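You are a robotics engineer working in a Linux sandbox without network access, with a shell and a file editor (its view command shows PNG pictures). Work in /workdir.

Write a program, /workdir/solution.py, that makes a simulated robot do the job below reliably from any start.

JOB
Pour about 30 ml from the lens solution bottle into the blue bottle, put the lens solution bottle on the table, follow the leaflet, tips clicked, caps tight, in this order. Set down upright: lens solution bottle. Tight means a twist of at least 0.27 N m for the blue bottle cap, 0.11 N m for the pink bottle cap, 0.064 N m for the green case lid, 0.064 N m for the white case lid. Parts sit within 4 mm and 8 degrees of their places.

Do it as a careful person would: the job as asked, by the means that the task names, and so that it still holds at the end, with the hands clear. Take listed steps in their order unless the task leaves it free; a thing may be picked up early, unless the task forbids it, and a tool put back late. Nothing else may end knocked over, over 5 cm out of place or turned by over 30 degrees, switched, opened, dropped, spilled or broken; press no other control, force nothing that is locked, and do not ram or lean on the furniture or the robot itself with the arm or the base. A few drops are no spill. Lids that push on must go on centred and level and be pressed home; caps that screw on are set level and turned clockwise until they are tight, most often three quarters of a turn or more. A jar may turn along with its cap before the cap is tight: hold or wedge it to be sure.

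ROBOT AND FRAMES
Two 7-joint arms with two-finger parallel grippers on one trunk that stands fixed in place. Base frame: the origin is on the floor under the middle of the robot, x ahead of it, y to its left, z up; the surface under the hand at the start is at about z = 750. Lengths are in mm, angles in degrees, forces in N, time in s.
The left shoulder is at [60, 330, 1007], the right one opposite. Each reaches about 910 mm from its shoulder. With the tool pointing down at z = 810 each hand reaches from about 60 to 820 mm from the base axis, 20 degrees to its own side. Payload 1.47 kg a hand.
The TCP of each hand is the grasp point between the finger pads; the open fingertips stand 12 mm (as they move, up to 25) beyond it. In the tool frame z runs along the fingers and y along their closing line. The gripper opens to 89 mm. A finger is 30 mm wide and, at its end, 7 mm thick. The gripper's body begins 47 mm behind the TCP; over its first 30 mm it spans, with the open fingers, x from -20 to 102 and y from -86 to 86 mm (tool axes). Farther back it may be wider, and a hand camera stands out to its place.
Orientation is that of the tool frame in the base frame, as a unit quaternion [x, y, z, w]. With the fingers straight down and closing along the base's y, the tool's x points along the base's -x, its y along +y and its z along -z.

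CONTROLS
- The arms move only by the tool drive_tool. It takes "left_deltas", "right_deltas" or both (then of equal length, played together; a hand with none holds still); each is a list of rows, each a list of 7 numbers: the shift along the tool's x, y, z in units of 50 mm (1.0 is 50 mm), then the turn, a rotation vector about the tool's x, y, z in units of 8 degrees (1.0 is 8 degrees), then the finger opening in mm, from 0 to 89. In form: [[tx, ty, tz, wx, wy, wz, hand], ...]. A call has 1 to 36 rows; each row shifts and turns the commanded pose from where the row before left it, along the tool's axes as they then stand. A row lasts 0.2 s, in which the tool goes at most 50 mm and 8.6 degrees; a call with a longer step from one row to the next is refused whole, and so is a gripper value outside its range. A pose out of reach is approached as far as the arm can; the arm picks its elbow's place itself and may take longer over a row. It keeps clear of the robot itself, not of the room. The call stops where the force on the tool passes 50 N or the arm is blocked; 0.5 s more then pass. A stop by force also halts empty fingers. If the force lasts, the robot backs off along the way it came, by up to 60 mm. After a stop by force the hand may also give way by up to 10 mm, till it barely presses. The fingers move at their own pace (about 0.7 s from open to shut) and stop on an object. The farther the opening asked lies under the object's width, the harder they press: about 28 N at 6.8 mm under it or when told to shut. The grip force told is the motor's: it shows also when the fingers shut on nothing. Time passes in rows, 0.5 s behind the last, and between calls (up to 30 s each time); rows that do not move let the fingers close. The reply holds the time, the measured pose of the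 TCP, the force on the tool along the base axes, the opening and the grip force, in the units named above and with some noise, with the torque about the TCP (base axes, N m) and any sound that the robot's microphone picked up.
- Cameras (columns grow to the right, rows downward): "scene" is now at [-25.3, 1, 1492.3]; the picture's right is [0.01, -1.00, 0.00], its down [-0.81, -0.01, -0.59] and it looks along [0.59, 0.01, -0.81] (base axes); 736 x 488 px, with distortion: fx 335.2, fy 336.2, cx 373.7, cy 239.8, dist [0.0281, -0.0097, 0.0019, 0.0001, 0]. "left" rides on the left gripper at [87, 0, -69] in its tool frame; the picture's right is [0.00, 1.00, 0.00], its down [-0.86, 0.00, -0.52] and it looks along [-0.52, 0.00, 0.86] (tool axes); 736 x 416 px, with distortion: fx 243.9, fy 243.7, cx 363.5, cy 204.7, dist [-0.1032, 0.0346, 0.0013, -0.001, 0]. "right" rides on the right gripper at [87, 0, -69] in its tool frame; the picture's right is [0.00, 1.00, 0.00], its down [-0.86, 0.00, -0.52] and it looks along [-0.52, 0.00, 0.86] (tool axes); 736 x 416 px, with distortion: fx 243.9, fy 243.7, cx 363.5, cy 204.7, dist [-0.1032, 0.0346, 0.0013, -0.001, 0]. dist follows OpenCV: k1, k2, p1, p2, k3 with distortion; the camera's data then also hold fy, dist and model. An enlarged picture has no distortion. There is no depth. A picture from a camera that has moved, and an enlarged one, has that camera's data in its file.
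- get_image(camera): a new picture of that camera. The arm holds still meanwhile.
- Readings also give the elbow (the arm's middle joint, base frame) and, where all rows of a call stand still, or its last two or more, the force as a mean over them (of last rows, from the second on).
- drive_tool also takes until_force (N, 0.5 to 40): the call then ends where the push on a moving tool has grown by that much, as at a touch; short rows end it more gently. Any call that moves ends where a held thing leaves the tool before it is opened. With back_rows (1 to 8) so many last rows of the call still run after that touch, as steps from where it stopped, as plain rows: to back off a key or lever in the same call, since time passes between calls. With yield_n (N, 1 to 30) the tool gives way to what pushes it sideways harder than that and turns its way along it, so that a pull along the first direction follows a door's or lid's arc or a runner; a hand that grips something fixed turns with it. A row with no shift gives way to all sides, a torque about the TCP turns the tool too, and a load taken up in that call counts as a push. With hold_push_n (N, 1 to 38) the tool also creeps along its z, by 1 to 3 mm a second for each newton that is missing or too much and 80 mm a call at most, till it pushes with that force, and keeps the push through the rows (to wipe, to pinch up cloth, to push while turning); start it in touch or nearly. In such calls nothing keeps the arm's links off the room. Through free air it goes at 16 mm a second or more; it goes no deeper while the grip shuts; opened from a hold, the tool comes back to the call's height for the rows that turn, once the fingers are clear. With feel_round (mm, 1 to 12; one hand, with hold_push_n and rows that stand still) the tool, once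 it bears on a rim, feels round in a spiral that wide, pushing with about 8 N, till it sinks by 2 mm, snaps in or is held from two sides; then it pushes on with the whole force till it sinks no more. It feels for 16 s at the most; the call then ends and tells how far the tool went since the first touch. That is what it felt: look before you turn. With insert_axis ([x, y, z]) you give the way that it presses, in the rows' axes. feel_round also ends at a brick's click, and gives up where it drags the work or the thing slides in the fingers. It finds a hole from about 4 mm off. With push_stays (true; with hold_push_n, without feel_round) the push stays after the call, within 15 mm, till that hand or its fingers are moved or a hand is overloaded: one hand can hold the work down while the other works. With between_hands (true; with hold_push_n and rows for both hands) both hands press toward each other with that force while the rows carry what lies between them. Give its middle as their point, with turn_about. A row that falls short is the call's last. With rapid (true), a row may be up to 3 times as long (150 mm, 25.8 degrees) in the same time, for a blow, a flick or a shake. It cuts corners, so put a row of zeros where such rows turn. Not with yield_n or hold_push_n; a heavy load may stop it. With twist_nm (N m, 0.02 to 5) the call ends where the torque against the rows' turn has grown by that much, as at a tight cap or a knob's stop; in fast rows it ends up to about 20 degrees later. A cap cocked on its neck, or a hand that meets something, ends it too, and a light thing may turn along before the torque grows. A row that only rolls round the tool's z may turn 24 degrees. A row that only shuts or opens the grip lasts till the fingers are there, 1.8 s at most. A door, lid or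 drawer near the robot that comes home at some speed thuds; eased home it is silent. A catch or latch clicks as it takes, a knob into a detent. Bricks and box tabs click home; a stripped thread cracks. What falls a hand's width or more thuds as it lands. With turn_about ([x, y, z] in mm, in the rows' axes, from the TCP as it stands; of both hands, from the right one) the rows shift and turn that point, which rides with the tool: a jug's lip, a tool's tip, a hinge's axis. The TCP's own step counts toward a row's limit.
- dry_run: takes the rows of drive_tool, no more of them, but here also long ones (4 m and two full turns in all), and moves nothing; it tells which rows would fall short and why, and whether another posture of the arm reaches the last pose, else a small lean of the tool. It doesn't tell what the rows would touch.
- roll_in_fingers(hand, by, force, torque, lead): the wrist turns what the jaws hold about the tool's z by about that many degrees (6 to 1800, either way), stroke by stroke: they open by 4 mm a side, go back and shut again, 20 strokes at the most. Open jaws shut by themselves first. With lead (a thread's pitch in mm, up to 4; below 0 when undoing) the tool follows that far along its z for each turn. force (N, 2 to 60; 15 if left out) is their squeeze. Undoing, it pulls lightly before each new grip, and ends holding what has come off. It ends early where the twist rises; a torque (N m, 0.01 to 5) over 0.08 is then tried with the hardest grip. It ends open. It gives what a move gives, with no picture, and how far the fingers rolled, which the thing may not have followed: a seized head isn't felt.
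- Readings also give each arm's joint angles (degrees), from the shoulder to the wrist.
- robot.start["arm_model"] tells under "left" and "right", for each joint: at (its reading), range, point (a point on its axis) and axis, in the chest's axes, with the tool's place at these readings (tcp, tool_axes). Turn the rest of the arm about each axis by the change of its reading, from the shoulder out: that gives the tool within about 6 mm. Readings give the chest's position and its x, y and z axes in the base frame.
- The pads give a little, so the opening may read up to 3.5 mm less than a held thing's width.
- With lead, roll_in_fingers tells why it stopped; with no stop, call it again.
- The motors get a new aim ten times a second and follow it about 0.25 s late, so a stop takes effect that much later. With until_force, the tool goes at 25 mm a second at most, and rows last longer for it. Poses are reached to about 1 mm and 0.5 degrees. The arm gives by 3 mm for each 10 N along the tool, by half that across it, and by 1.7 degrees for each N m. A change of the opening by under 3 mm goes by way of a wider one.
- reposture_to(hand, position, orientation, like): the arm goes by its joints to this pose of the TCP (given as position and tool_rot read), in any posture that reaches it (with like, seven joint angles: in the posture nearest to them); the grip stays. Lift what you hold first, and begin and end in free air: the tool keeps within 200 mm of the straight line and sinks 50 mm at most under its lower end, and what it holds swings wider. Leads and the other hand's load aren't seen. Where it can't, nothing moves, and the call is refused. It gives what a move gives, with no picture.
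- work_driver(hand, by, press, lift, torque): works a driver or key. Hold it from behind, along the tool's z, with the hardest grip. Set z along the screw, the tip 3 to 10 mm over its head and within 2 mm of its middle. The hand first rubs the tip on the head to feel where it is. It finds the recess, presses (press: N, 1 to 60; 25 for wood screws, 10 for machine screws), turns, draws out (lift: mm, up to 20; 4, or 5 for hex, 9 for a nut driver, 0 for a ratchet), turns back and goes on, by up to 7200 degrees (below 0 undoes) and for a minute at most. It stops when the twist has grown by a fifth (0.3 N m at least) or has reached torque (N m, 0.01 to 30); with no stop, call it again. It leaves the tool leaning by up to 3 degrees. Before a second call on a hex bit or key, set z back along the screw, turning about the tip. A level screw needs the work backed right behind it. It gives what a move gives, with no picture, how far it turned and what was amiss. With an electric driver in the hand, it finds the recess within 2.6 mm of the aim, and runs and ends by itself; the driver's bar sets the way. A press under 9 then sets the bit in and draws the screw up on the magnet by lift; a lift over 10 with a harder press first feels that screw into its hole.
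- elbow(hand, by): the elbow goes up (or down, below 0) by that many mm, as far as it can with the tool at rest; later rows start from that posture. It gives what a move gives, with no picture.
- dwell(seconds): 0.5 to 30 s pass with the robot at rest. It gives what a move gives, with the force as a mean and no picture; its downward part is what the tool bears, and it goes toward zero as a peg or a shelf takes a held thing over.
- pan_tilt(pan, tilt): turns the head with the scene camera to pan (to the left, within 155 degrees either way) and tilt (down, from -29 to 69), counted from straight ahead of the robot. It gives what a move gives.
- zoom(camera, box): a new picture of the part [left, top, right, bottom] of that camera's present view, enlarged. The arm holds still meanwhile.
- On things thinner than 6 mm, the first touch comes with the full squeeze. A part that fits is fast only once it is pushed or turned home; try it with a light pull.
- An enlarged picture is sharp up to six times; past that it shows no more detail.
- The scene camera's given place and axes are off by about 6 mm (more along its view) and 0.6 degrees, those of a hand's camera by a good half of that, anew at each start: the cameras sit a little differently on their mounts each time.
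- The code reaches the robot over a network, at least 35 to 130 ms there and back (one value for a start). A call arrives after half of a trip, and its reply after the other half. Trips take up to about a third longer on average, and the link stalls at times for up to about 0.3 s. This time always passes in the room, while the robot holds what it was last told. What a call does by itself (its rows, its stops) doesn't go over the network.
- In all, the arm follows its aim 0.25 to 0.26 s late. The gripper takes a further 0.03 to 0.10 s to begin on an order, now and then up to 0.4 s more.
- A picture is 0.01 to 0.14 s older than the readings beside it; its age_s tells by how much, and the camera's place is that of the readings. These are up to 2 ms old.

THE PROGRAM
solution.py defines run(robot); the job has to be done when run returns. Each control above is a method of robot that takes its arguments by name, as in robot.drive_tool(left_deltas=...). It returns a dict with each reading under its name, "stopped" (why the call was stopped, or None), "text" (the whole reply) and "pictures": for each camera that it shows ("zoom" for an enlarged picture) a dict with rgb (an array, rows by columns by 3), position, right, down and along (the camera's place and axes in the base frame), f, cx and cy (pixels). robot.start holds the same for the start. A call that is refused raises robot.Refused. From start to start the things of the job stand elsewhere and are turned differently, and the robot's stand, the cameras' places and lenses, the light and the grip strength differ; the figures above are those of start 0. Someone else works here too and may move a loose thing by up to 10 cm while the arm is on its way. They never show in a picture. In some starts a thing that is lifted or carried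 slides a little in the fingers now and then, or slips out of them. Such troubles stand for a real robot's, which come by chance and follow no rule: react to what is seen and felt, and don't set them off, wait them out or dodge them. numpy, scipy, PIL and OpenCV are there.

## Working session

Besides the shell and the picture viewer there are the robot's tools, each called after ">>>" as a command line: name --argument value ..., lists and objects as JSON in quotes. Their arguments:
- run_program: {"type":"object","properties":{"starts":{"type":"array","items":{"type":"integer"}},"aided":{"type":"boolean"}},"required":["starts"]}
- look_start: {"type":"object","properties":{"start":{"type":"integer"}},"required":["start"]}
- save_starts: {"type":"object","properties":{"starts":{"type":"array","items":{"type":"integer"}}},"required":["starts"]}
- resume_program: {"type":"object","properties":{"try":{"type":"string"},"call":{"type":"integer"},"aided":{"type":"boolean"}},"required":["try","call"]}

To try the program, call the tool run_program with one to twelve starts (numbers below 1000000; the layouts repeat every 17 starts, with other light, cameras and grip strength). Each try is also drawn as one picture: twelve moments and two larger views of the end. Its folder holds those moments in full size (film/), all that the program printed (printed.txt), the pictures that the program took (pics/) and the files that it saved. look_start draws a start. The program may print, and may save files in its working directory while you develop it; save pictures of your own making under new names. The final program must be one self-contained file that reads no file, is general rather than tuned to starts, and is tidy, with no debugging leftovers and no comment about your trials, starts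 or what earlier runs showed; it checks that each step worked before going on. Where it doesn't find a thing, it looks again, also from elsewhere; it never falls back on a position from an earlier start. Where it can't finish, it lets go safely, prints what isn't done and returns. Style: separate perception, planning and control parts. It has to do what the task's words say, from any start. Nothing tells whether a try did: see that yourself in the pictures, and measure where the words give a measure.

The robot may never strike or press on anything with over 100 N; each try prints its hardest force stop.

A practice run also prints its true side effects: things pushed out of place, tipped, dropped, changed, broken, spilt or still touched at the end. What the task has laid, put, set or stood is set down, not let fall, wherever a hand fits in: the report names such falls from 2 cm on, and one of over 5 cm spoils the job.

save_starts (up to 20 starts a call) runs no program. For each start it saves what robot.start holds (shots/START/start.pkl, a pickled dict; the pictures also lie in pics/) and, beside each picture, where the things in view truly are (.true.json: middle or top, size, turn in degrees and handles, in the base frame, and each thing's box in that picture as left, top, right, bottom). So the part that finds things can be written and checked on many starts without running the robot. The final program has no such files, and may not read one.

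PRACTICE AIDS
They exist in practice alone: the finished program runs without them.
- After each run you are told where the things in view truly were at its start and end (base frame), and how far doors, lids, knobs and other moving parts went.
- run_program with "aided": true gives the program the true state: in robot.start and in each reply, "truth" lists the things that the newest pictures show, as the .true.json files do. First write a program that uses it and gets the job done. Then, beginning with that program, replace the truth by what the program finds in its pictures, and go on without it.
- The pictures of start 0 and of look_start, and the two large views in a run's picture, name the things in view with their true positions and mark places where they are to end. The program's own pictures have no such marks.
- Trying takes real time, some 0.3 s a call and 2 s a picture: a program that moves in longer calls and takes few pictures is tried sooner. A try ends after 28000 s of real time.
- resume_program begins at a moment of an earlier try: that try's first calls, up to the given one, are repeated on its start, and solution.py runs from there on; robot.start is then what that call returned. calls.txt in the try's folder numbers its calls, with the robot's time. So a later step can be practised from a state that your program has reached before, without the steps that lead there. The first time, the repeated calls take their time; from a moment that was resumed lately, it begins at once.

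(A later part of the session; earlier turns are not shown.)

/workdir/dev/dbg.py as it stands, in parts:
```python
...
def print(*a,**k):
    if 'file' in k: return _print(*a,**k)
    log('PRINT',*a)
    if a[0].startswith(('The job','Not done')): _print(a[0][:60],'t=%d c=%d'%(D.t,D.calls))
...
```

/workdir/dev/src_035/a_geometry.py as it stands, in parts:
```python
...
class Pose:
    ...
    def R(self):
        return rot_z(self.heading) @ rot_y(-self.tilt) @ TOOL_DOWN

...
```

>>> run_program --starts '[100,101,102,103,104,105,106,107,108,109,110,111]' --aided false

```text
start 100: the program ran to its end; ended at 1707 s after 1253 calls; force stops 0; side effects: none; picture: runs/048_start100/film.png
truly, at the start (base frame, mm): lens solution bottle middle [442.0, 316.0, 828.0], turned 160.0 degrees; blue bottle middle [332.0, -196.0, 796.0], turned -91.0 degrees; table top [715.0, -20.0, 750.0], turned -90.0 degrees; travel caddy middle [380.0, -67.0, 772.0], turned -16.0 degrees; pink bottle middle [571.0, -245.0, 796.0], turned -146.0 degrees; twin case middle [595.0, 25.0, 767.0], turned -105.0 degrees; blue dropper tip middle [335.0, 44.0, 770.0], turned -15.0 degrees; blue bottle cap middle [585.0, -143.0, 775.0], turned -162.0 degrees; pink dropper tip middle [524.0, -85.0, 770.0], turned -176.0 degrees; pink bottle cap middle [318.0, -287.0, 775.0], turned 54.0 degrees; green case lid middle [319.0, 136.0, 764.0], turned -21.0 degrees; white case lid middle [425.0, -229.0, 764.0], turned -39.0 degrees; cream work board middle [477.0, -93.0, 754.0], turned -92.0 degrees
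truly, at the end (base frame, mm): lens solution bottle middle [721.0, 303.0, 828.0], turned 110.0 degrees; blue bottle middle [351.0, -35.0, 800.0], turned -92.0 degrees; table top [715.0, -20.0, 750.0], turned -90.0 degrees; travel caddy middle [381.0, -67.0, 772.0], turned -17.0 degrees; pink bottle middle [424.0, -57.0, 800.0], turned -129.0 degrees; twin case middle [374.0, -93.0, 788.0], turned -18.0 degrees; blue dropper tip middle [351.0, -35.0, 843.0], turned -16.0 degrees; blue bottle cap middle [351.0, -35.0, 842.0], turned 110.0 degrees; pink dropper tip middle [424.0, -57.0, 843.0], turned -177.0 degrees; pink bottle cap middle [424.0, -57.0, 842.0], turned -7.0 degrees; green case lid middle [356.0, -87.0, 794.0], turned 6.0 degrees; white case lid middle [392.0, -99.0, 794.0], turned 49.0 degrees
truly, parts that move: lens solution bottle flip lid turns from 0 (shut) to 150 (open) degrees: -0 at the start, -0 to -0 on the way, -0 at the end
The blue bottle holds 30 ml by its level and 30 ml by weight.
Could not seat the pink bottle at attempt 1: the pink bottle slipped out of the fingers
The blue tip has clicked.
The pink tip has clicked.
The blue cap is tight at 0.48 N m, after 450 degrees.
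The pink cap is tight at 0.21 N m, after 452 degrees.
The green lid is tight at 0.30 N m, after 286 degrees.
The white lid is tight at 0.22 N m, after 279 degrees.
The job is done.

start 101: the program ran to its end; ended at 1846 s after 1180 calls; force stops 0; side effects: none; picture: runs/048_start101/film.png
truly, at the start (base frame, mm): lens solution bottle middle [449.0, 402.0, 828.0], turned -180.0 degrees; blue bottle middle [318.0, 138.0, 796.0], turned -150.0 degrees; table top [665.0, 80.0, 750.0], turned -90.0 degrees; travel caddy middle [283.0, -45.0, 772.0], turned -88.0 degrees; pink bottle middle [459.0, 85.0, 796.0], turned 36.0 degrees; twin case middle [548.0, -172.0, 767.0], turned -2.0 degrees; blue dropper tip middle [496.0, 216.0, 770.0], turned -146.0 degrees; blue bottle cap middle [529.0, -61.0, 775.0], turned -11.0 degrees; pink dropper tip middle [354.0, -332.0, 770.0], turned 100.0 degrees; pink bottle cap middle [536.0, 53.0, 775.0], turned 132.0 degrees; green case lid middle [444.0, 167.0, 764.0], turned 70.0 degrees; white case lid middle [377.0, 128.0, 764.0], turned 27.0 degrees; cream work board middle [419.0, -40.0, 754.0], turned -93.0 degrees
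truly, at the end (base frame, mm): lens solution bottle middle [672.0, 352.0, 828.0], turned 118.0 degrees; blue bottle middle [305.0, -6.0, 800.0], turned -100.0 degrees; table top [665.0, 80.0, 750.0], turned -90.0 degrees; travel caddy middle [284.0, -45.0, 772.0], turned -89.0 degrees; pink bottle middle [307.0, -82.0, 800.0], turned -4.0 degrees; twin case middle [257.0, -46.0, 788.0], turned -90.0 degrees; blue bottle cap middle [305.0, -6.0, 842.0], turned -89.0 degrees; pink dropper tip middle [307.0, -82.0, 843.0], turned 149.0 degrees; pink bottle cap middle [307.0, -82.0, 842.0], turned -11.0 degrees; green case lid middle [257.0, -27.0, 794.0], turned -122.0 degrees; white case lid middle [257.0, -65.0, 794.0], turned 45.0 degrees
truly, parts that move: lens solution bottle flip lid turns from 0 (shut) to 150 (open) degrees: -0 at the start, -0 to -0 on the way, -0 at the end
The blue bottle holds 30 ml by its level and 29 ml by weight.
The blue tip has clicked.
The pink tip has clicked.
Could not seat the pink cap at attempt 1: the pink cap slipped out of the fingers
Could not seat the pink cap at attempt 2: the pink cap does not rest as it seemed to
The blue cap is tight at 0.47 N m, after 447 degrees.
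The pink cap is tight at 0.27 N m, after 452 degrees.
The green lid is tight at 0.13 N m, after 278 degrees.
The white lid is tight at 0.24 N m, after 276 degrees.
The job is done.

start 102: the program ran to its end; ended at 1557 s after 1083 calls; force stops 0; side effects: none; picture: runs/048_start102/film.png
truly, at the start (base frame, mm): lens solution bottle middle [443.0, 334.0, 828.0], turned -104.0 degrees; blue bottle middle [518.0, 91.0, 796.0], turned 172.0 degrees; table top [665.0, -20.0, 750.0], turned -90.0 degrees; travel caddy middle [528.0, -57.0, 772.0], turned 166.0 degrees; pink bottle middle [376.0, -293.0, 796.0], turned -144.0 degrees; twin case middle [556.0, -181.0, 767.0], turned -163.0 degrees; blue dropper tip middle [268.0, 41.0, 770.0], turned -136.0 degrees; blue bottle cap middle [377.0, 160.0, 775.0], turned -54.0 degrees; pink dropper tip middle [509.0, -278.0, 770.0], turned -179.0 degrees; pink bottle cap middle [450.0, -203.0, 775.0], turned 153.0 degrees; green case lid middle [278.0, -46.0, 764.0], turned 96.0 degrees; white case lid middle [418.0, -409.0, 764.0], turned 57.0 degrees; cream work board middle [416.0, -144.0, 754.0], turned -90.0 degrees; lens solution bottle flip lid middle [634.0, 241.0, 771.0], turned to -0.0 degrees (shut 0.0, open 150.0)
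truly, at the end (base frame, mm): lens solution bottle middle [623.0, 304.0, 828.0], turned -143.0 degrees; blue bottle middle [560.0, -88.0, 800.0], turned 140.0 degrees; table top [665.0, -20.0, 750.0], turned -90.0 degrees; travel caddy middle [529.0, -56.0, 772.0], turned 164.0 degrees; pink bottle middle [487.0, -67.0, 800.0], turned -153.0 degrees; twin case middle [537.0, -31.0, 788.0], turned 163.0 degrees; blue bottle cap middle [560.0, -88.0, 842.0], turned -144.0 degrees; pink bottle cap middle [487.0, -67.0, 842.0], turned 64.0 degrees; green case lid middle [555.0, -36.0, 794.0], turned 153.0 degrees; white case lid middle [519.0, -25.0, 794.0], turned 146.0 degrees
truly, parts that move: lens solution bottle flip lid turns from 0 (shut) to 150 (open) degrees: -0 at the start, -0 to -0 on the way, -0 at the end
The blue bottle holds 30 ml by its level and 26 ml by weight.
The blue tip has clicked.
The pink tip has clicked.
The blue cap is tight at 0.43 N m, after 453 degrees.
The pink cap is tight at 0.48 N m, after 452 degrees.
The green lid is tight at 0.29 N m, after 282 degrees.
The white lid is tight at 0.21 N m, after 274 degrees.
The job is done.

start 103: the program ran to its end; ended at 1704 s after 1174 calls; force stops 0; side effects: none; picture: runs/048_start103/film.png
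truly, at the start (base frame, mm): lens solution bottle middle [431.0, 258.0, 828.0], turned -125.0 degrees; blue bottle middle [397.0, -56.0, 796.0], turned 9.0 degrees; table top [665.0, -70.0, 750.0], turned -90.0 degrees; travel caddy middle [382.0, -190.0, 772.0], turned 47.0 degrees; pink bottle middle [318.0, 31.0, 796.0], turned -110.0 degrees; twin case middle [557.0, -108.0, 767.0], turned -14.0 degrees; blue dropper tip middle [285.0, 139.0, 770.0], turned -135.0 degrees; blue bottle cap middle [480.0, 3.0, 775.0], turned 116.0 degrees; pink dropper tip middle [443.0, -312.0, 770.0], turned 122.0 degrees; pink bottle cap middle [264.0, -352.0, 775.0], turned 121.0 degrees; green case lid middle [556.0, -19.0, 764.0], turned -82.0 degrees; white case lid middle [527.0, -242.0, 764.0], turned -49.0 degrees; cream work board middle [416.0, -172.0, 754.0], turned -93.0 degrees
truly, at the end (base frame, mm): lens solution bottle middle [673.0, 228.0, 828.0], turned 168.0 degrees; blue bottle middle [342.0, -206.0, 800.0], turned -134.0 degrees; table top [665.0, -70.0, 750.0], turned -90.0 degrees; travel caddy middle [385.0, -194.0, 772.0], turned 45.0 degrees; pink bottle middle [395.0, -151.0, 800.0], turned -60.0 degrees; twin case middle [404.0, -213.0, 788.0], turned 43.0 degrees; blue bottle cap middle [342.0, -206.0, 842.0], turned 31.0 degrees; pink dropper tip middle [395.0, -151.0, 843.0], turned 121.0 degrees; pink bottle cap middle [395.0, -151.0, 842.0], turned 109.0 degrees; green case lid middle [390.0, -226.0, 794.0], turned 35.0 degrees; white case lid middle [417.0, -200.0, 794.0], turned 98.0 degrees
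truly, parts that move: lens solution bottle flip lid turns from 0 (shut) to 150 (open) degrees: -0 at the start, -0 to -0 on the way, -0 at the end
The blue bottle holds 31 ml by its level and 30 ml by weight.
The blue tip has clicked.
The pink tip has clicked.
Could not seat the pink cap at attempt 1: there is no room for the left hand
The blue cap is tight at 0.42 N m, after 444 degrees.
The pink cap is tight at 0.44 N m, after 452 degrees.
The green lid is tight at 0.19 N m, after 277 degrees.
The white lid is tight at 0.30 N m, after 282 degrees.
The job is done.

start 104: the program ran to its end; ended at 1682 s after 1096 calls; force stops 0; side effects: none; picture: runs/048_start104/film.png
truly, at the start (base frame, mm): lens solution bottle middle [447.0, 423.0, 828.0], turned 104.0 degrees; blue bottle middle [367.0, 107.0, 796.0], turned -66.0 degrees; table top [665.0, 80.0, 750.0], turned -90.0 degrees; travel caddy middle [383.0, -11.0, 772.0], turned 97.0 degrees; pink bottle middle [443.0, -317.0, 796.0], turned -21.0 degrees; twin case middle [526.0, -16.0, 767.0], turned -19.0 degrees; blue dropper tip middle [522.0, -73.0, 770.0], turned -28.0 degrees; blue bottle cap middle [520.0, 150.0, 775.0], turned -36.0 degrees; pink dropper tip middle [296.0, -254.0, 770.0], turned 76.0 degrees; pink bottle cap middle [368.0, -167.0, 775.0], turned 93.0 degrees; green case lid middle [342.0, 243.0, 764.0], turned 123.0 degrees; white case lid middle [545.0, 46.0, 764.0], turned 35.0 degrees; cream work board middle [411.0, -23.0, 754.0], turned -92.0 degrees
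truly, at the end (base frame, mm): lens solution bottle middle [654.0, 384.0, 828.0], turned 41.0 degrees; blue bottle middle [365.0, -46.0, 800.0], turned -23.0 degrees; table top [665.0, 80.0, 750.0], turned -90.0 degrees; travel caddy middle [388.0, -7.0, 772.0], turned 89.0 degrees; pink bottle middle [366.0, 31.0, 800.0], turned -106.0 degrees; twin case middle [415.0, -9.0, 788.0], turned 87.0 degrees; blue dropper tip middle [365.0, -46.0, 843.0], turned -37.0 degrees; blue bottle cap middle [365.0, -46.0, 842.0], turned -127.0 degrees; pink dropper tip middle [366.0, 31.0, 843.0], turned 69.0 degrees; pink bottle cap middle [366.0, 31.0, 842.0], turned -3.0 degrees; green case lid middle [413.0, -28.0, 794.0], turned 143.0 degrees; white case lid middle [416.0, 10.0, 794.0], turned 53.0 degrees
truly, parts that move: lens solution bottle flip lid turns from 0 (shut) to 150 (open) degrees: -0 at the start, -0 to -0 on the way, -0 at the end
Could not pour 30 ml into the blue bottle at attempt 1: there is no room for the left hand
The blue bottle holds 29 ml by its level and 32 ml by weight.
The blue tip has clicked.
The pink tip has clicked.
Could not seat the blue cap at attempt 1: the blue cap is not where it was
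The blue cap is tight at 0.45 N m, after 447 degrees.
The pink cap is tight at 0.50 N m, after 454 degrees.
The green lid is tight at 0.21 N m, after 288 degrees.
The white lid is tight at 0.28 N m, after 276 degrees.
The job is done.

start 105: the program ran to its end; ended at 1561 s after 1107 calls; force stops 0; side effects: none; picture: runs/048_start105/film.png
truly, at the start (base frame, mm): lens solution bottle middle [408.0, 343.0, 828.0], turned 0.0 degrees; blue bottle middle [417.0, -125.0, 796.0], turned 6.0 degrees; table top [665.0, 30.0, 750.0], turned -90.0 degrees; travel caddy middle [549.0, -150.0, 772.0], turned 91.0 degrees; pink bottle middle [300.0, -69.0, 796.0], turned -24.0 degrees; twin case middle [524.0, 197.0, 767.0], turned -84.0 degrees; blue dropper tip middle [423.0, 246.0, 770.0], turned 93.0 degrees; blue bottle cap middle [461.0, 191.0, 775.0], turned -9.0 degrees; pink dropper tip middle [443.0, 0.0, 770.0], turned 146.0 degrees; pink bottle cap middle [373.0, -250.0, 775.0], turned -6.0 degrees; green case lid middle [577.0, -29.0, 764.0], turned -121.0 degrees; white case lid middle [499.0, 71.0, 764.0], turned -110.0 degrees; cream work board middle [433.0, -68.0, 754.0], turned -91.0 degrees
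truly, at the end (base frame, mm): lens solution bottle middle [684.0, 337.0, 828.0], turned -71.0 degrees; blue bottle middle [529.0, -186.0, 800.0], turned -82.0 degrees; table top [665.0, 30.0, 750.0], turned -90.0 degrees; travel caddy middle [551.0, -149.0, 772.0], turned 89.0 degrees; pink bottle middle [529.0, -111.0, 800.0], turned -66.0 degrees; twin case middle [578.0, -149.0, 788.0], turned 87.0 degrees; blue dropper tip middle [529.0, -186.0, 843.0], turned 91.0 degrees; blue bottle cap middle [529.0, -186.0, 842.0], turned -91.0 degrees; pink bottle cap middle [529.0, -111.0, 842.0], turned -97.0 degrees; green case lid middle [577.0, -168.0, 794.0], turned 16.0 degrees; white case lid middle [579.0, -130.0, 794.0], turned -90.0 degrees
truly, parts that move: lens solution bottle flip lid turns from 0 (shut) to 150 (open) degrees: -0 at the start, -0 to -0 on the way, -0 at the end
The blue bottle holds 29 ml by its level and 29 ml by weight.
The blue tip has clicked.
The pink tip has clicked.
The blue cap is tight at 0.43 N m, after 443 degrees.
The pink cap is tight at 0.22 N m, after 452 degrees.
The green lid is tight at 0.18 N m, after 280 degrees.
The white lid is tight at 0.26 N m, after 285 degrees.
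The job is done.

start 106: the program ran to its end; ended at 1711 s after 1142 calls; force stops 0; side effects: none; picture: runs/048_start106/film.png
truly, at the start (base frame, mm): lens solution bottle middle [367.0, 255.0, 828.0], turned -132.0 degrees; blue bottle middle [365.0, -92.0, 796.0], turned 149.0 degrees; table top [665.0, -70.0, 750.0], turned -90.0 degrees; travel caddy middle [543.0, -29.0, 772.0], turned -93.0 degrees; pink bottle middle [416.0, -226.0, 796.0], turned 55.0 degrees; twin case middle [504.0, -285.0, 767.0], turned 67.0 degrees; blue dropper tip middle [554.0, -148.0, 770.0], turned 29.0 degrees; blue bottle cap middle [435.0, 130.0, 775.0], turned 63.0 degrees; pink dropper tip middle [457.0, -357.0, 770.0], turned 7.0 degrees; pink bottle cap middle [291.0, -157.0, 775.0], turned 47.0 degrees; green case lid middle [392.0, -148.0, 764.0], turned 180.0 degrees; white case lid middle [257.0, -61.0, 764.0], turned 68.0 degrees; cream work board middle [418.0, -164.0, 754.0], turned -91.0 degrees
truly, at the end (base frame, mm): lens solution bottle middle [653.0, 241.0, 828.0], turned 125.0 degrees; blue bottle middle [570.0, 7.0, 800.0], turned -173.0 degrees; travel caddy middle [545.0, -29.0, 772.0], turned -95.0 degrees; pink bottle middle [563.0, -69.0, 800.0], turned -148.0 degrees; twin case middle [518.0, -27.0, 788.0], turned -97.0 degrees; blue dropper tip middle [570.0, 7.0, 843.0], turned 28.0 degrees; blue bottle cap middle [570.0, 7.0, 842.0], turned -22.0 degrees; pink dropper tip middle [563.0, -69.0, 843.0], turned 5.0 degrees; pink bottle cap middle [563.0, -69.0, 842.0], turned -41.0 degrees; green case lid middle [520.0, -9.0, 794.0], turned -32.0 degrees; white case lid middle [516.0, -46.0, 794.0],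 turned -95.0 degrees
truly, parts that move: lens solution bottle flip lid turns from 0 (shut) to 150 (open) degrees: -0 at the start, -0 to -0 on the way, -0 at the end
The blue bottle holds 29 ml by its level and 27 ml by weight.
Could not seat the pink bottle at attempt 1: the pink bottle does not go in
The blue tip has clicked.
The pink tip has clicked.
The blue cap is tight at 0.49 N m, after 447 degrees.
The pink cap is tight at 0.20 N m, after 452 degrees.
The green lid is tight at 0.18 N m, after 285 degrees.
The white lid is tight at 0.26 N m, after 276 degrees.
The job is done.

start 107: the program ran to its end; ended at 1648 s after 1136 calls; force stops 0; side effects: none; picture: runs/048_start107/film.png
truly, at the start (base frame, mm): lens solution bottle middle [488.0, 308.0, 828.0], turned 126.0 degrees; blue bottle middle [366.0, -18.0, 796.0], turned -46.0 degrees; table top [715.0, -20.0, 750.0], turned -90.0 degrees; travel caddy middle [459.0, -80.0, 772.0], turned 85.0 degrees; pink bottle middle [618.0, -169.0, 796.0], turned -74.0 degrees; twin case middle [571.0, 181.0, 767.0], turned 160.0 degrees; blue dropper tip middle [463.0, 62.0, 770.0], turned 66.0 degrees; blue bottle cap middle [535.0, 89.0, 775.0], turned -92.0 degrees; pink dropper tip middle [352.0, -371.0, 770.0], turned -31.0 degrees; pink bottle cap middle [562.0, -224.0, 775.0], turned 99.0 degrees; green case lid middle [474.0, 165.0, 764.0], turned 175.0 degrees; white case lid middle [431.0, -270.0, 764.0], turned 90.0 degrees; cream work board middle [476.0, -89.0, 754.0], turned -93.0 degrees
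truly, at the end (base frame, mm): lens solution bottle middle [734.0, 305.0, 828.0], turned 76.0 degrees; blue bottle middle [435.0, -115.0, 800.0], turned -7.0 degrees; table top [715.0, -20.0, 750.0], turned -90.0 degrees; travel caddy middle [460.0, -80.0, 772.0], turned 83.0 degrees; pink bottle middle [443.0, -39.0, 800.0], turned -125.0 degrees; twin case middle [487.0, -84.0, 788.0], turned 81.0 degrees; blue dropper tip middle [435.0, -115.0, 843.0], turned 78.0 degrees; blue bottle cap middle [435.0, -115.0, 842.0], turned -178.0 degrees; pink dropper tip middle [443.0, -39.0, 843.0], turned 8.0 degrees; pink bottle cap middle [443.0, -39.0, 842.0], turned 9.0 degrees; green case lid middle [484.0, -102.0, 794.0], turned -39.0 degrees; white case lid middle [490.0, -65.0, 794.0], turned 99.0 degrees
truly, parts that move: lens solution bottle flip lid turns from 0 (shut) to 150 (open) degrees: -0 at the start, -0 to -0 on the way, -0 at the end
The blue bottle holds 30 ml by its level and 32 ml by weight.
Could not seat the blue tip at attempt 1: the blue tip is not where it was
The blue tip has clicked.
The pink tip has clicked.
The blue cap is tight at 0.49 N m, after 447 degrees.
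The pink cap is tight at 0.47 N m, after 452 degrees.
The green lid is tight at 0.22 N m, after 277 degrees.
The white lid is tight at 0.20 N m, after 279 degrees.
The job is done.

start 108: the program ran to its end; ended at 1631 s after 1191 calls; force stops 0; side effects: none; picture: runs/048_start108/film.png
truly, at the start (base frame, mm): lens solution bottle middle [385.0, 372.0, 828.0], turned -132.0 degrees; blue bottle middle [511.0, 87.0, 796.0], turned 46.0 degrees; table top [665.0, 80.0, 750.0], turned -90.0 degrees; travel caddy middle [317.0, -65.0, 772.0], turned -118.0 degrees; pink bottle middle [496.0, -308.0, 796.0], turned -132.0 degrees; twin case middle [479.0, 17.0, 767.0], turned 34.0 degrees; blue dropper tip middle [285.0, 215.0, 770.0], turned 165.0 degrees; blue bottle cap middle [515.0, 146.0, 775.0], turned 18.0 degrees; pink dropper tip middle [505.0, -194.0, 770.0], turned 8.0 degrees; pink bottle cap middle [332.0, -276.0, 775.0], turned 1.0 degrees; green case lid middle [332.0, 249.0, 764.0], turned -67.0 degrees; white case lid middle [424.0, -104.0, 764.0], turned -80.0 degrees; cream work board middle [415.0, -55.0, 754.0], turned -89.0 degrees
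truly, at the end (base frame, mm): lens solution bottle middle [636.0, 351.0, 828.0], turned 168.0 degrees; blue bottle middle [353.0, -43.0, 800.0], turned 54.0 degrees; table top [665.0, 80.0, 750.0], turned -90.0 degrees; travel caddy middle [316.0, -66.0, 772.0], turned -119.0 degrees; pink bottle middle [316.0, -110.0, 800.0], turned -69.0 degrees; twin case middle [292.0, -54.0, 788.0], turned -121.0 degrees; blue dropper tip middle [353.0, -43.0, 843.0], turned 164.0 degrees; blue bottle cap middle [353.0, -43.0, 842.0], turned -61.0 degrees; pink bottle cap middle [316.0, -110.0, 842.0], turned -62.0 degrees; green case lid middle [302.0, -37.0, 794.0], turned -91.0 degrees; white case lid middle [282.0, -70.0, 794.0], turned -90.0 degrees
truly, parts that move: lens solution bottle flip lid turns from 0 (shut) to 150 (open) degrees: -0 at the start, -0 to -0 on the way, -0 at the end
The blue bottle holds 29 ml by its level and 26 ml by weight.
The blue tip has clicked.
The pink tip has clicked.
The blue cap is tight at 0.49 N m, after 445 degrees.
The pink cap is tight at 0.36 N m, after 454 degrees.
The green lid is tight at 0.20 N m, after 280 degrees.
The white lid is tight at 0.33 N m, after 276 degrees.
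The job is done.

start 109: the program ran to its end; ended at 1576 s after 1133 calls; force stops 0; side effects: none; picture: runs/048_start109/film.png
truly, at the start (base frame, mm): lens solution bottle middle [445.0, 311.0, 828.0], turned 167.0 degrees; blue bottle middle [441.0, 19.0, 796.0], turned -61.0 degrees; table top [665.0, -20.0, 750.0], turned -90.0 degrees; travel caddy middle [368.0, -164.0, 772.0], turned 23.0 degrees; pink bottle middle [260.0, -314.0, 796.0], turned 169.0 degrees; twin case middle [554.0, -127.0, 767.0], turned -86.0 degrees; blue dropper tip middle [268.0, 18.0, 770.0], turned -103.0 degrees; blue bottle cap middle [337.0, 81.0, 775.0], turned 173.0 degrees; pink dropper tip middle [363.0, -399.0, 770.0], turned -178.0 degrees; pink bottle cap middle [395.0, -322.0, 775.0], turned 34.0 degrees; green case lid middle [339.0, -294.0, 764.0], turned 74.0 degrees; white case lid middle [531.0, -269.0, 764.0], turned 177.0 degrees
truly, at the end (base frame, mm): lens solution bottle middle [605.0, 256.0, 828.0], turned 107.0 degrees; blue bottle middle [326.0, -159.0, 800.0], turned -49.0 degrees; travel caddy middle [369.0, -164.0, 772.0], turned 23.0 degrees; pink bottle middle [395.0, -128.0, 800.0], turned -109.0 degrees; twin case middle [380.0, -188.0, 788.0], turned 22.0 degrees; blue bottle cap middle [326.0, -159.0, 842.0], turned 75.0 degrees; pink bottle cap middle [395.0, -128.0, 842.0], turned -57.0 degrees; green case lid middle [363.0, -195.0, 794.0], turned -28.0 degrees; white case lid middle [398.0, -181.0, 794.0], turned -34.0 degrees
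truly, parts that move: lens solution bottle flip lid turns from 0 (shut) to 150 (open) degrees: -0 at the start, -0 to -0 on the way, -0 at the end
The blue bottle holds 31 ml by its level and 30 ml by weight.
The blue tip has clicked.
The pink tip has clicked.
The blue cap is tight at 0.57 N m, after 479 degrees.
The pink cap is tight at 0.24 N m, after 452 degrees.
The green lid is tight at 0.16 N m, after 274 degrees.
The white lid is tight at 0.24 N m, after 279 degrees.
The job is done.

start 110: the program ran to its end; ended at 1712 s after 1215 calls; force stops 0; side effects: none; picture: runs/048_start110/film.png
truly, at the start (base frame, mm): lens solution bottle middle [384.0, 340.0, 828.0], turned -104.0 degrees; blue bottle middle [279.0, 136.0, 796.0], turned -88.0 degrees; table top [665.0, 30.0, 750.0], turned -90.0 degrees; travel caddy middle [337.0, -72.0, 772.0], turned 15.0 degrees; pink bottle middle [286.0, 61.0, 796.0], turned 71.0 degrees; twin case middle [529.0, 210.0, 767.0], turned 132.0 degrees; blue dropper tip middle [556.0, 91.0, 770.0], turned 151.0 degrees; blue bottle cap middle [283.0, 233.0, 775.0], turned -34.0 degrees; pink dropper tip middle [477.0, -236.0, 770.0], turned 120.0 degrees; pink bottle cap middle [267.0, -216.0, 775.0], turned -114.0 degrees; green case lid middle [499.0, 78.0, 764.0], turned 173.0 degrees; white case lid middle [339.0, -362.0, 764.0], turned 11.0 degrees; lens solution bottle flip lid middle [584.0, 355.0, 771.0], turned to -0.0 degrees (shut 0.0, open 150.0); lens solution bottle cap middle [584.0, 355.0, 759.0], turned -95.0 degrees
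truly, at the end (base frame, mm): lens solution bottle middle [670.0, 335.0, 828.0], turned -167.0 degrees; blue bottle middle [298.0, -62.0, 800.0], turned -105.0 degrees; table top [665.0, 30.0, 750.0], turned -90.0 degrees; travel caddy middle [341.0, -74.0, 772.0], turned 13.0 degrees; pink bottle middle [373.0, -43.0, 800.0], turned 91.0 degrees; twin case middle [348.0, -100.0, 788.0], turned 12.0 degrees; blue bottle cap middle [298.0, -62.0, 842.0], turned -124.0 degrees; pink bottle cap middle [373.0, -43.0, 842.0], turned 155.0 degrees; green case lid middle [329.0, -104.0, 794.0], turned -110.0 degrees; white case lid middle [366.0, -96.0, 794.0], turned 151.0 degrees
truly, parts that move: lens solution bottle flip lid turns from 0 (shut) to 150 (open) degrees: -0 at the start, -0 to -0 on the way, -0 at the end
The blue bottle holds 28 ml by its level and 31 ml by weight.
The blue tip has clicked.
The pink tip has clicked.
The blue cap is tight at 0.43 N m, after 452 degrees.
The pink cap is tight at 0.50 N m, after 455 degrees.
The green lid is tight at 0.23 N m, after 274 degrees.
Could not seat the white lid at attempt 1: the white lid is not where it was
The white lid is tight at 0.35 N m, after 274 degrees.
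The job is done.

start 111: the program ran to its end; ended at 1568 s after 1079 calls; force stops 0; side effects: none; picture: runs/048_start111/film.png
truly, at the start (base frame, mm): lens solution bottle middle [443.0, 310.0, 828.0], turned -44.0 degrees; blue bottle middle [421.0, 6.0, 796.0], turned 11.0 degrees; table top [665.0, -20.0, 750.0], turned -90.0 degrees; travel caddy middle [366.0, -95.0, 772.0], turned -92.0 degrees; pink bottle middle [342.0, 108.0, 796.0], turned -32.0 degrees; twin case middle [532.0, -89.0, 767.0], turned 127.0 degrees; blue dropper tip middle [512.0, -16.0, 770.0], turned 36.0 degrees; blue bottle cap middle [269.0, -13.0, 775.0], turned 126.0 degrees; pink dropper tip middle [294.0, -271.0, 770.0], turned -38.0 degrees; pink bottle cap middle [528.0, -247.0, 775.0], turned 132.0 degrees; green case lid middle [345.0, 204.0, 764.0], turned -91.0 degrees; white case lid middle [466.0, -160.0, 764.0], turned 17.0 degrees; cream work board middle [421.0, -97.0, 754.0], turned -92.0 degrees
truly, at the end (base frame, mm): lens solution bottle middle [671.0, 304.0, 828.0], turned -124.0 degrees; blue bottle middle [388.0, -58.0, 800.0], turned 46.0 degrees; table top [665.0, -20.0, 750.0], turned -90.0 degrees; travel caddy middle [364.0, -95.0, 772.0], turned -92.0 degrees; pink bottle middle [385.0, -133.0, 800.0], turned -84.0 degrees; twin case middle [337.0, -95.0, 788.0], turned -93.0 degrees; blue bottle cap middle [388.0, -58.0, 842.0], turned 38.0 degrees; pink bottle cap middle [385.0, -133.0, 842.0], turned 43.0 degrees; green case lid middle [338.0, -76.0, 794.0], turned -12.0 degrees; white case lid middle [336.0, -114.0, 794.0], turned 37.0 degrees
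truly, parts that move: lens solution bottle flip lid turns from 0 (shut) to 150 (open) degrees: -0 at the start, -0 to -0 on the way, -0 at the end
The blue bottle holds 29 ml by its level and 27 ml by weight.
The blue tip has clicked.
The pink tip has clicked.
The blue cap is tight at 0.47 N m, after 450 degrees.
The pink cap is tight at 0.22 N m, after 448 degrees.
The green lid is tight at 0.18 N m, after 279 degrees.
The white lid is tight at 0.21 N m, after 269 degrees.
The job is done.
```

```bash
cd /workdir; cat > dev/seatcheck.py <<'E'
import sys,numpy as np
# start caddy(x y yaw) blue(x y) pink(x y) case(x y yaw) green(x y) white(x y)
for line in sys.stdin:
    v=[float(a) for a in line.split()]
    if not v: continue
    s,cx,cy,cyaw,bx,by,px,py,kx,ky,kyaw,gx,gy,wx,wy=v
    a=np.radians(cyaw);R=np.array([[np.cos(a),-np.sin(a)],[np.sin(a),np.cos(a)]]);c=np.array([cx,cy])
    e=[np.linalg.norm(c+R@np.array(l)-p) for l,p in (((-38,22),(bx,by)),((38,22),(px,py)),((0,-27),(kx,ky)),((-19,-27),(gx,gy)),((19,-27),(wx,wy)))]
    print(int(s),'off seat (blue,pink,case,green,white) mm:',np.round(e,1),'case turn',kyaw-cyaw)
E
python3 dev/seatcheck.py <<'E'
100 381 -67 -17 351 -35 424 -57 374 -93 -18 356 -87 392 -99
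101 284 -45 -89 305 -6 307 -82 257 -46 -90 257 -27 257 -65
102 529 -56 164 560 -88 487 -67 537 -31 163 555 -36 519 -25
103 385 -194 45 342 -206 395 -151 404 -213 43 390 -226 417 -200
104 388 -7 89 365 -46 366 31 415 -9 87 413 -28 416 10
105 551 -149 89 529 -186 529 -111 578 -149 87 577 -168 579 -130
106 545 -29 -95 570 7 563 -69 518 -27 -97 520 -9 516 -46
107 460 -80 83 435 -115 443 -39 487 -84 81 484 -102 490 -65
108 316 -66 -119 353 -43 316 -110 292 -54 -121 302 -37 282 -70
109 369 -164 23 326 -159 395 -128 380 -188 22 363 -195 398 -181
110 341 -74 13 298 -62 373 -43 348 -100 12 329 -104 366 -96
111 364 -95 -92 388 -58 385 -133 337 -95 -93 338 -76 336 -114
E
for s in 100 101; do grep -n "left the tool\|thud" runs/048_start$s/calls.txt | cut -c1-220 | head; done; head -5 runs/048_start100/calls.txt | cut -c1-200
```

```text
100 off seat (blue,pink,case,green,white) mm: [0.2 0.2 0.9 1.1 1. ] case turn -1.0
101 off seat (blue,pink,case,green,white) mm: [0.7 0.7 0.5 0.6 0.6] case turn -1.0
102 off seat (blue,pink,case,green,white) mm: [0.7 0.7 1.1 0.8 0.8] case turn -1.0
103 off seat (blue,pink,case,green,white) mm: [0.9 1.4 0.1 0.8 0.6] case turn -2.0
104 off seat (blue,pink,case,green,white) mm: [1.4 0.8 1.5 2.3 1.7] case turn -2.0
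105 off seat (blue,pink,case,green,white) mm: [0.9 0.8 0.5 0.8 0.8] case turn -2.0
106 off seat (blue,pink,case,green,white) mm: [0.2 0.6 0.4 1.3 0.6] case turn -2.0
107 off seat (blue,pink,case,green,white) mm: [1.5 0.6 0.7 0.5 1.1] case turn -2.0
108 off seat (blue,pink,case,green,white) mm: [0.8 0.8 1.2 0.8 1.3] case turn -2.0
109 off seat (blue,pink,case,green,white) mm: [0.7 1.  1.  1.6 1.1] case turn -1.0
110 off seat (blue,pink,case,green,white) mm: [1.4 1.  1.  0.7 0.4] case turn -1.0
111 off seat (blue,pink,case,green,white) mm: [0.7 0.8 0.9 1.  1. ] case turn -1.0
1 3.1 s reposture_to
2 5.8 s reposture_to
3 5.9 s dry_run
4 5.9 s dry_run
5 9.3 s drive_tool
```

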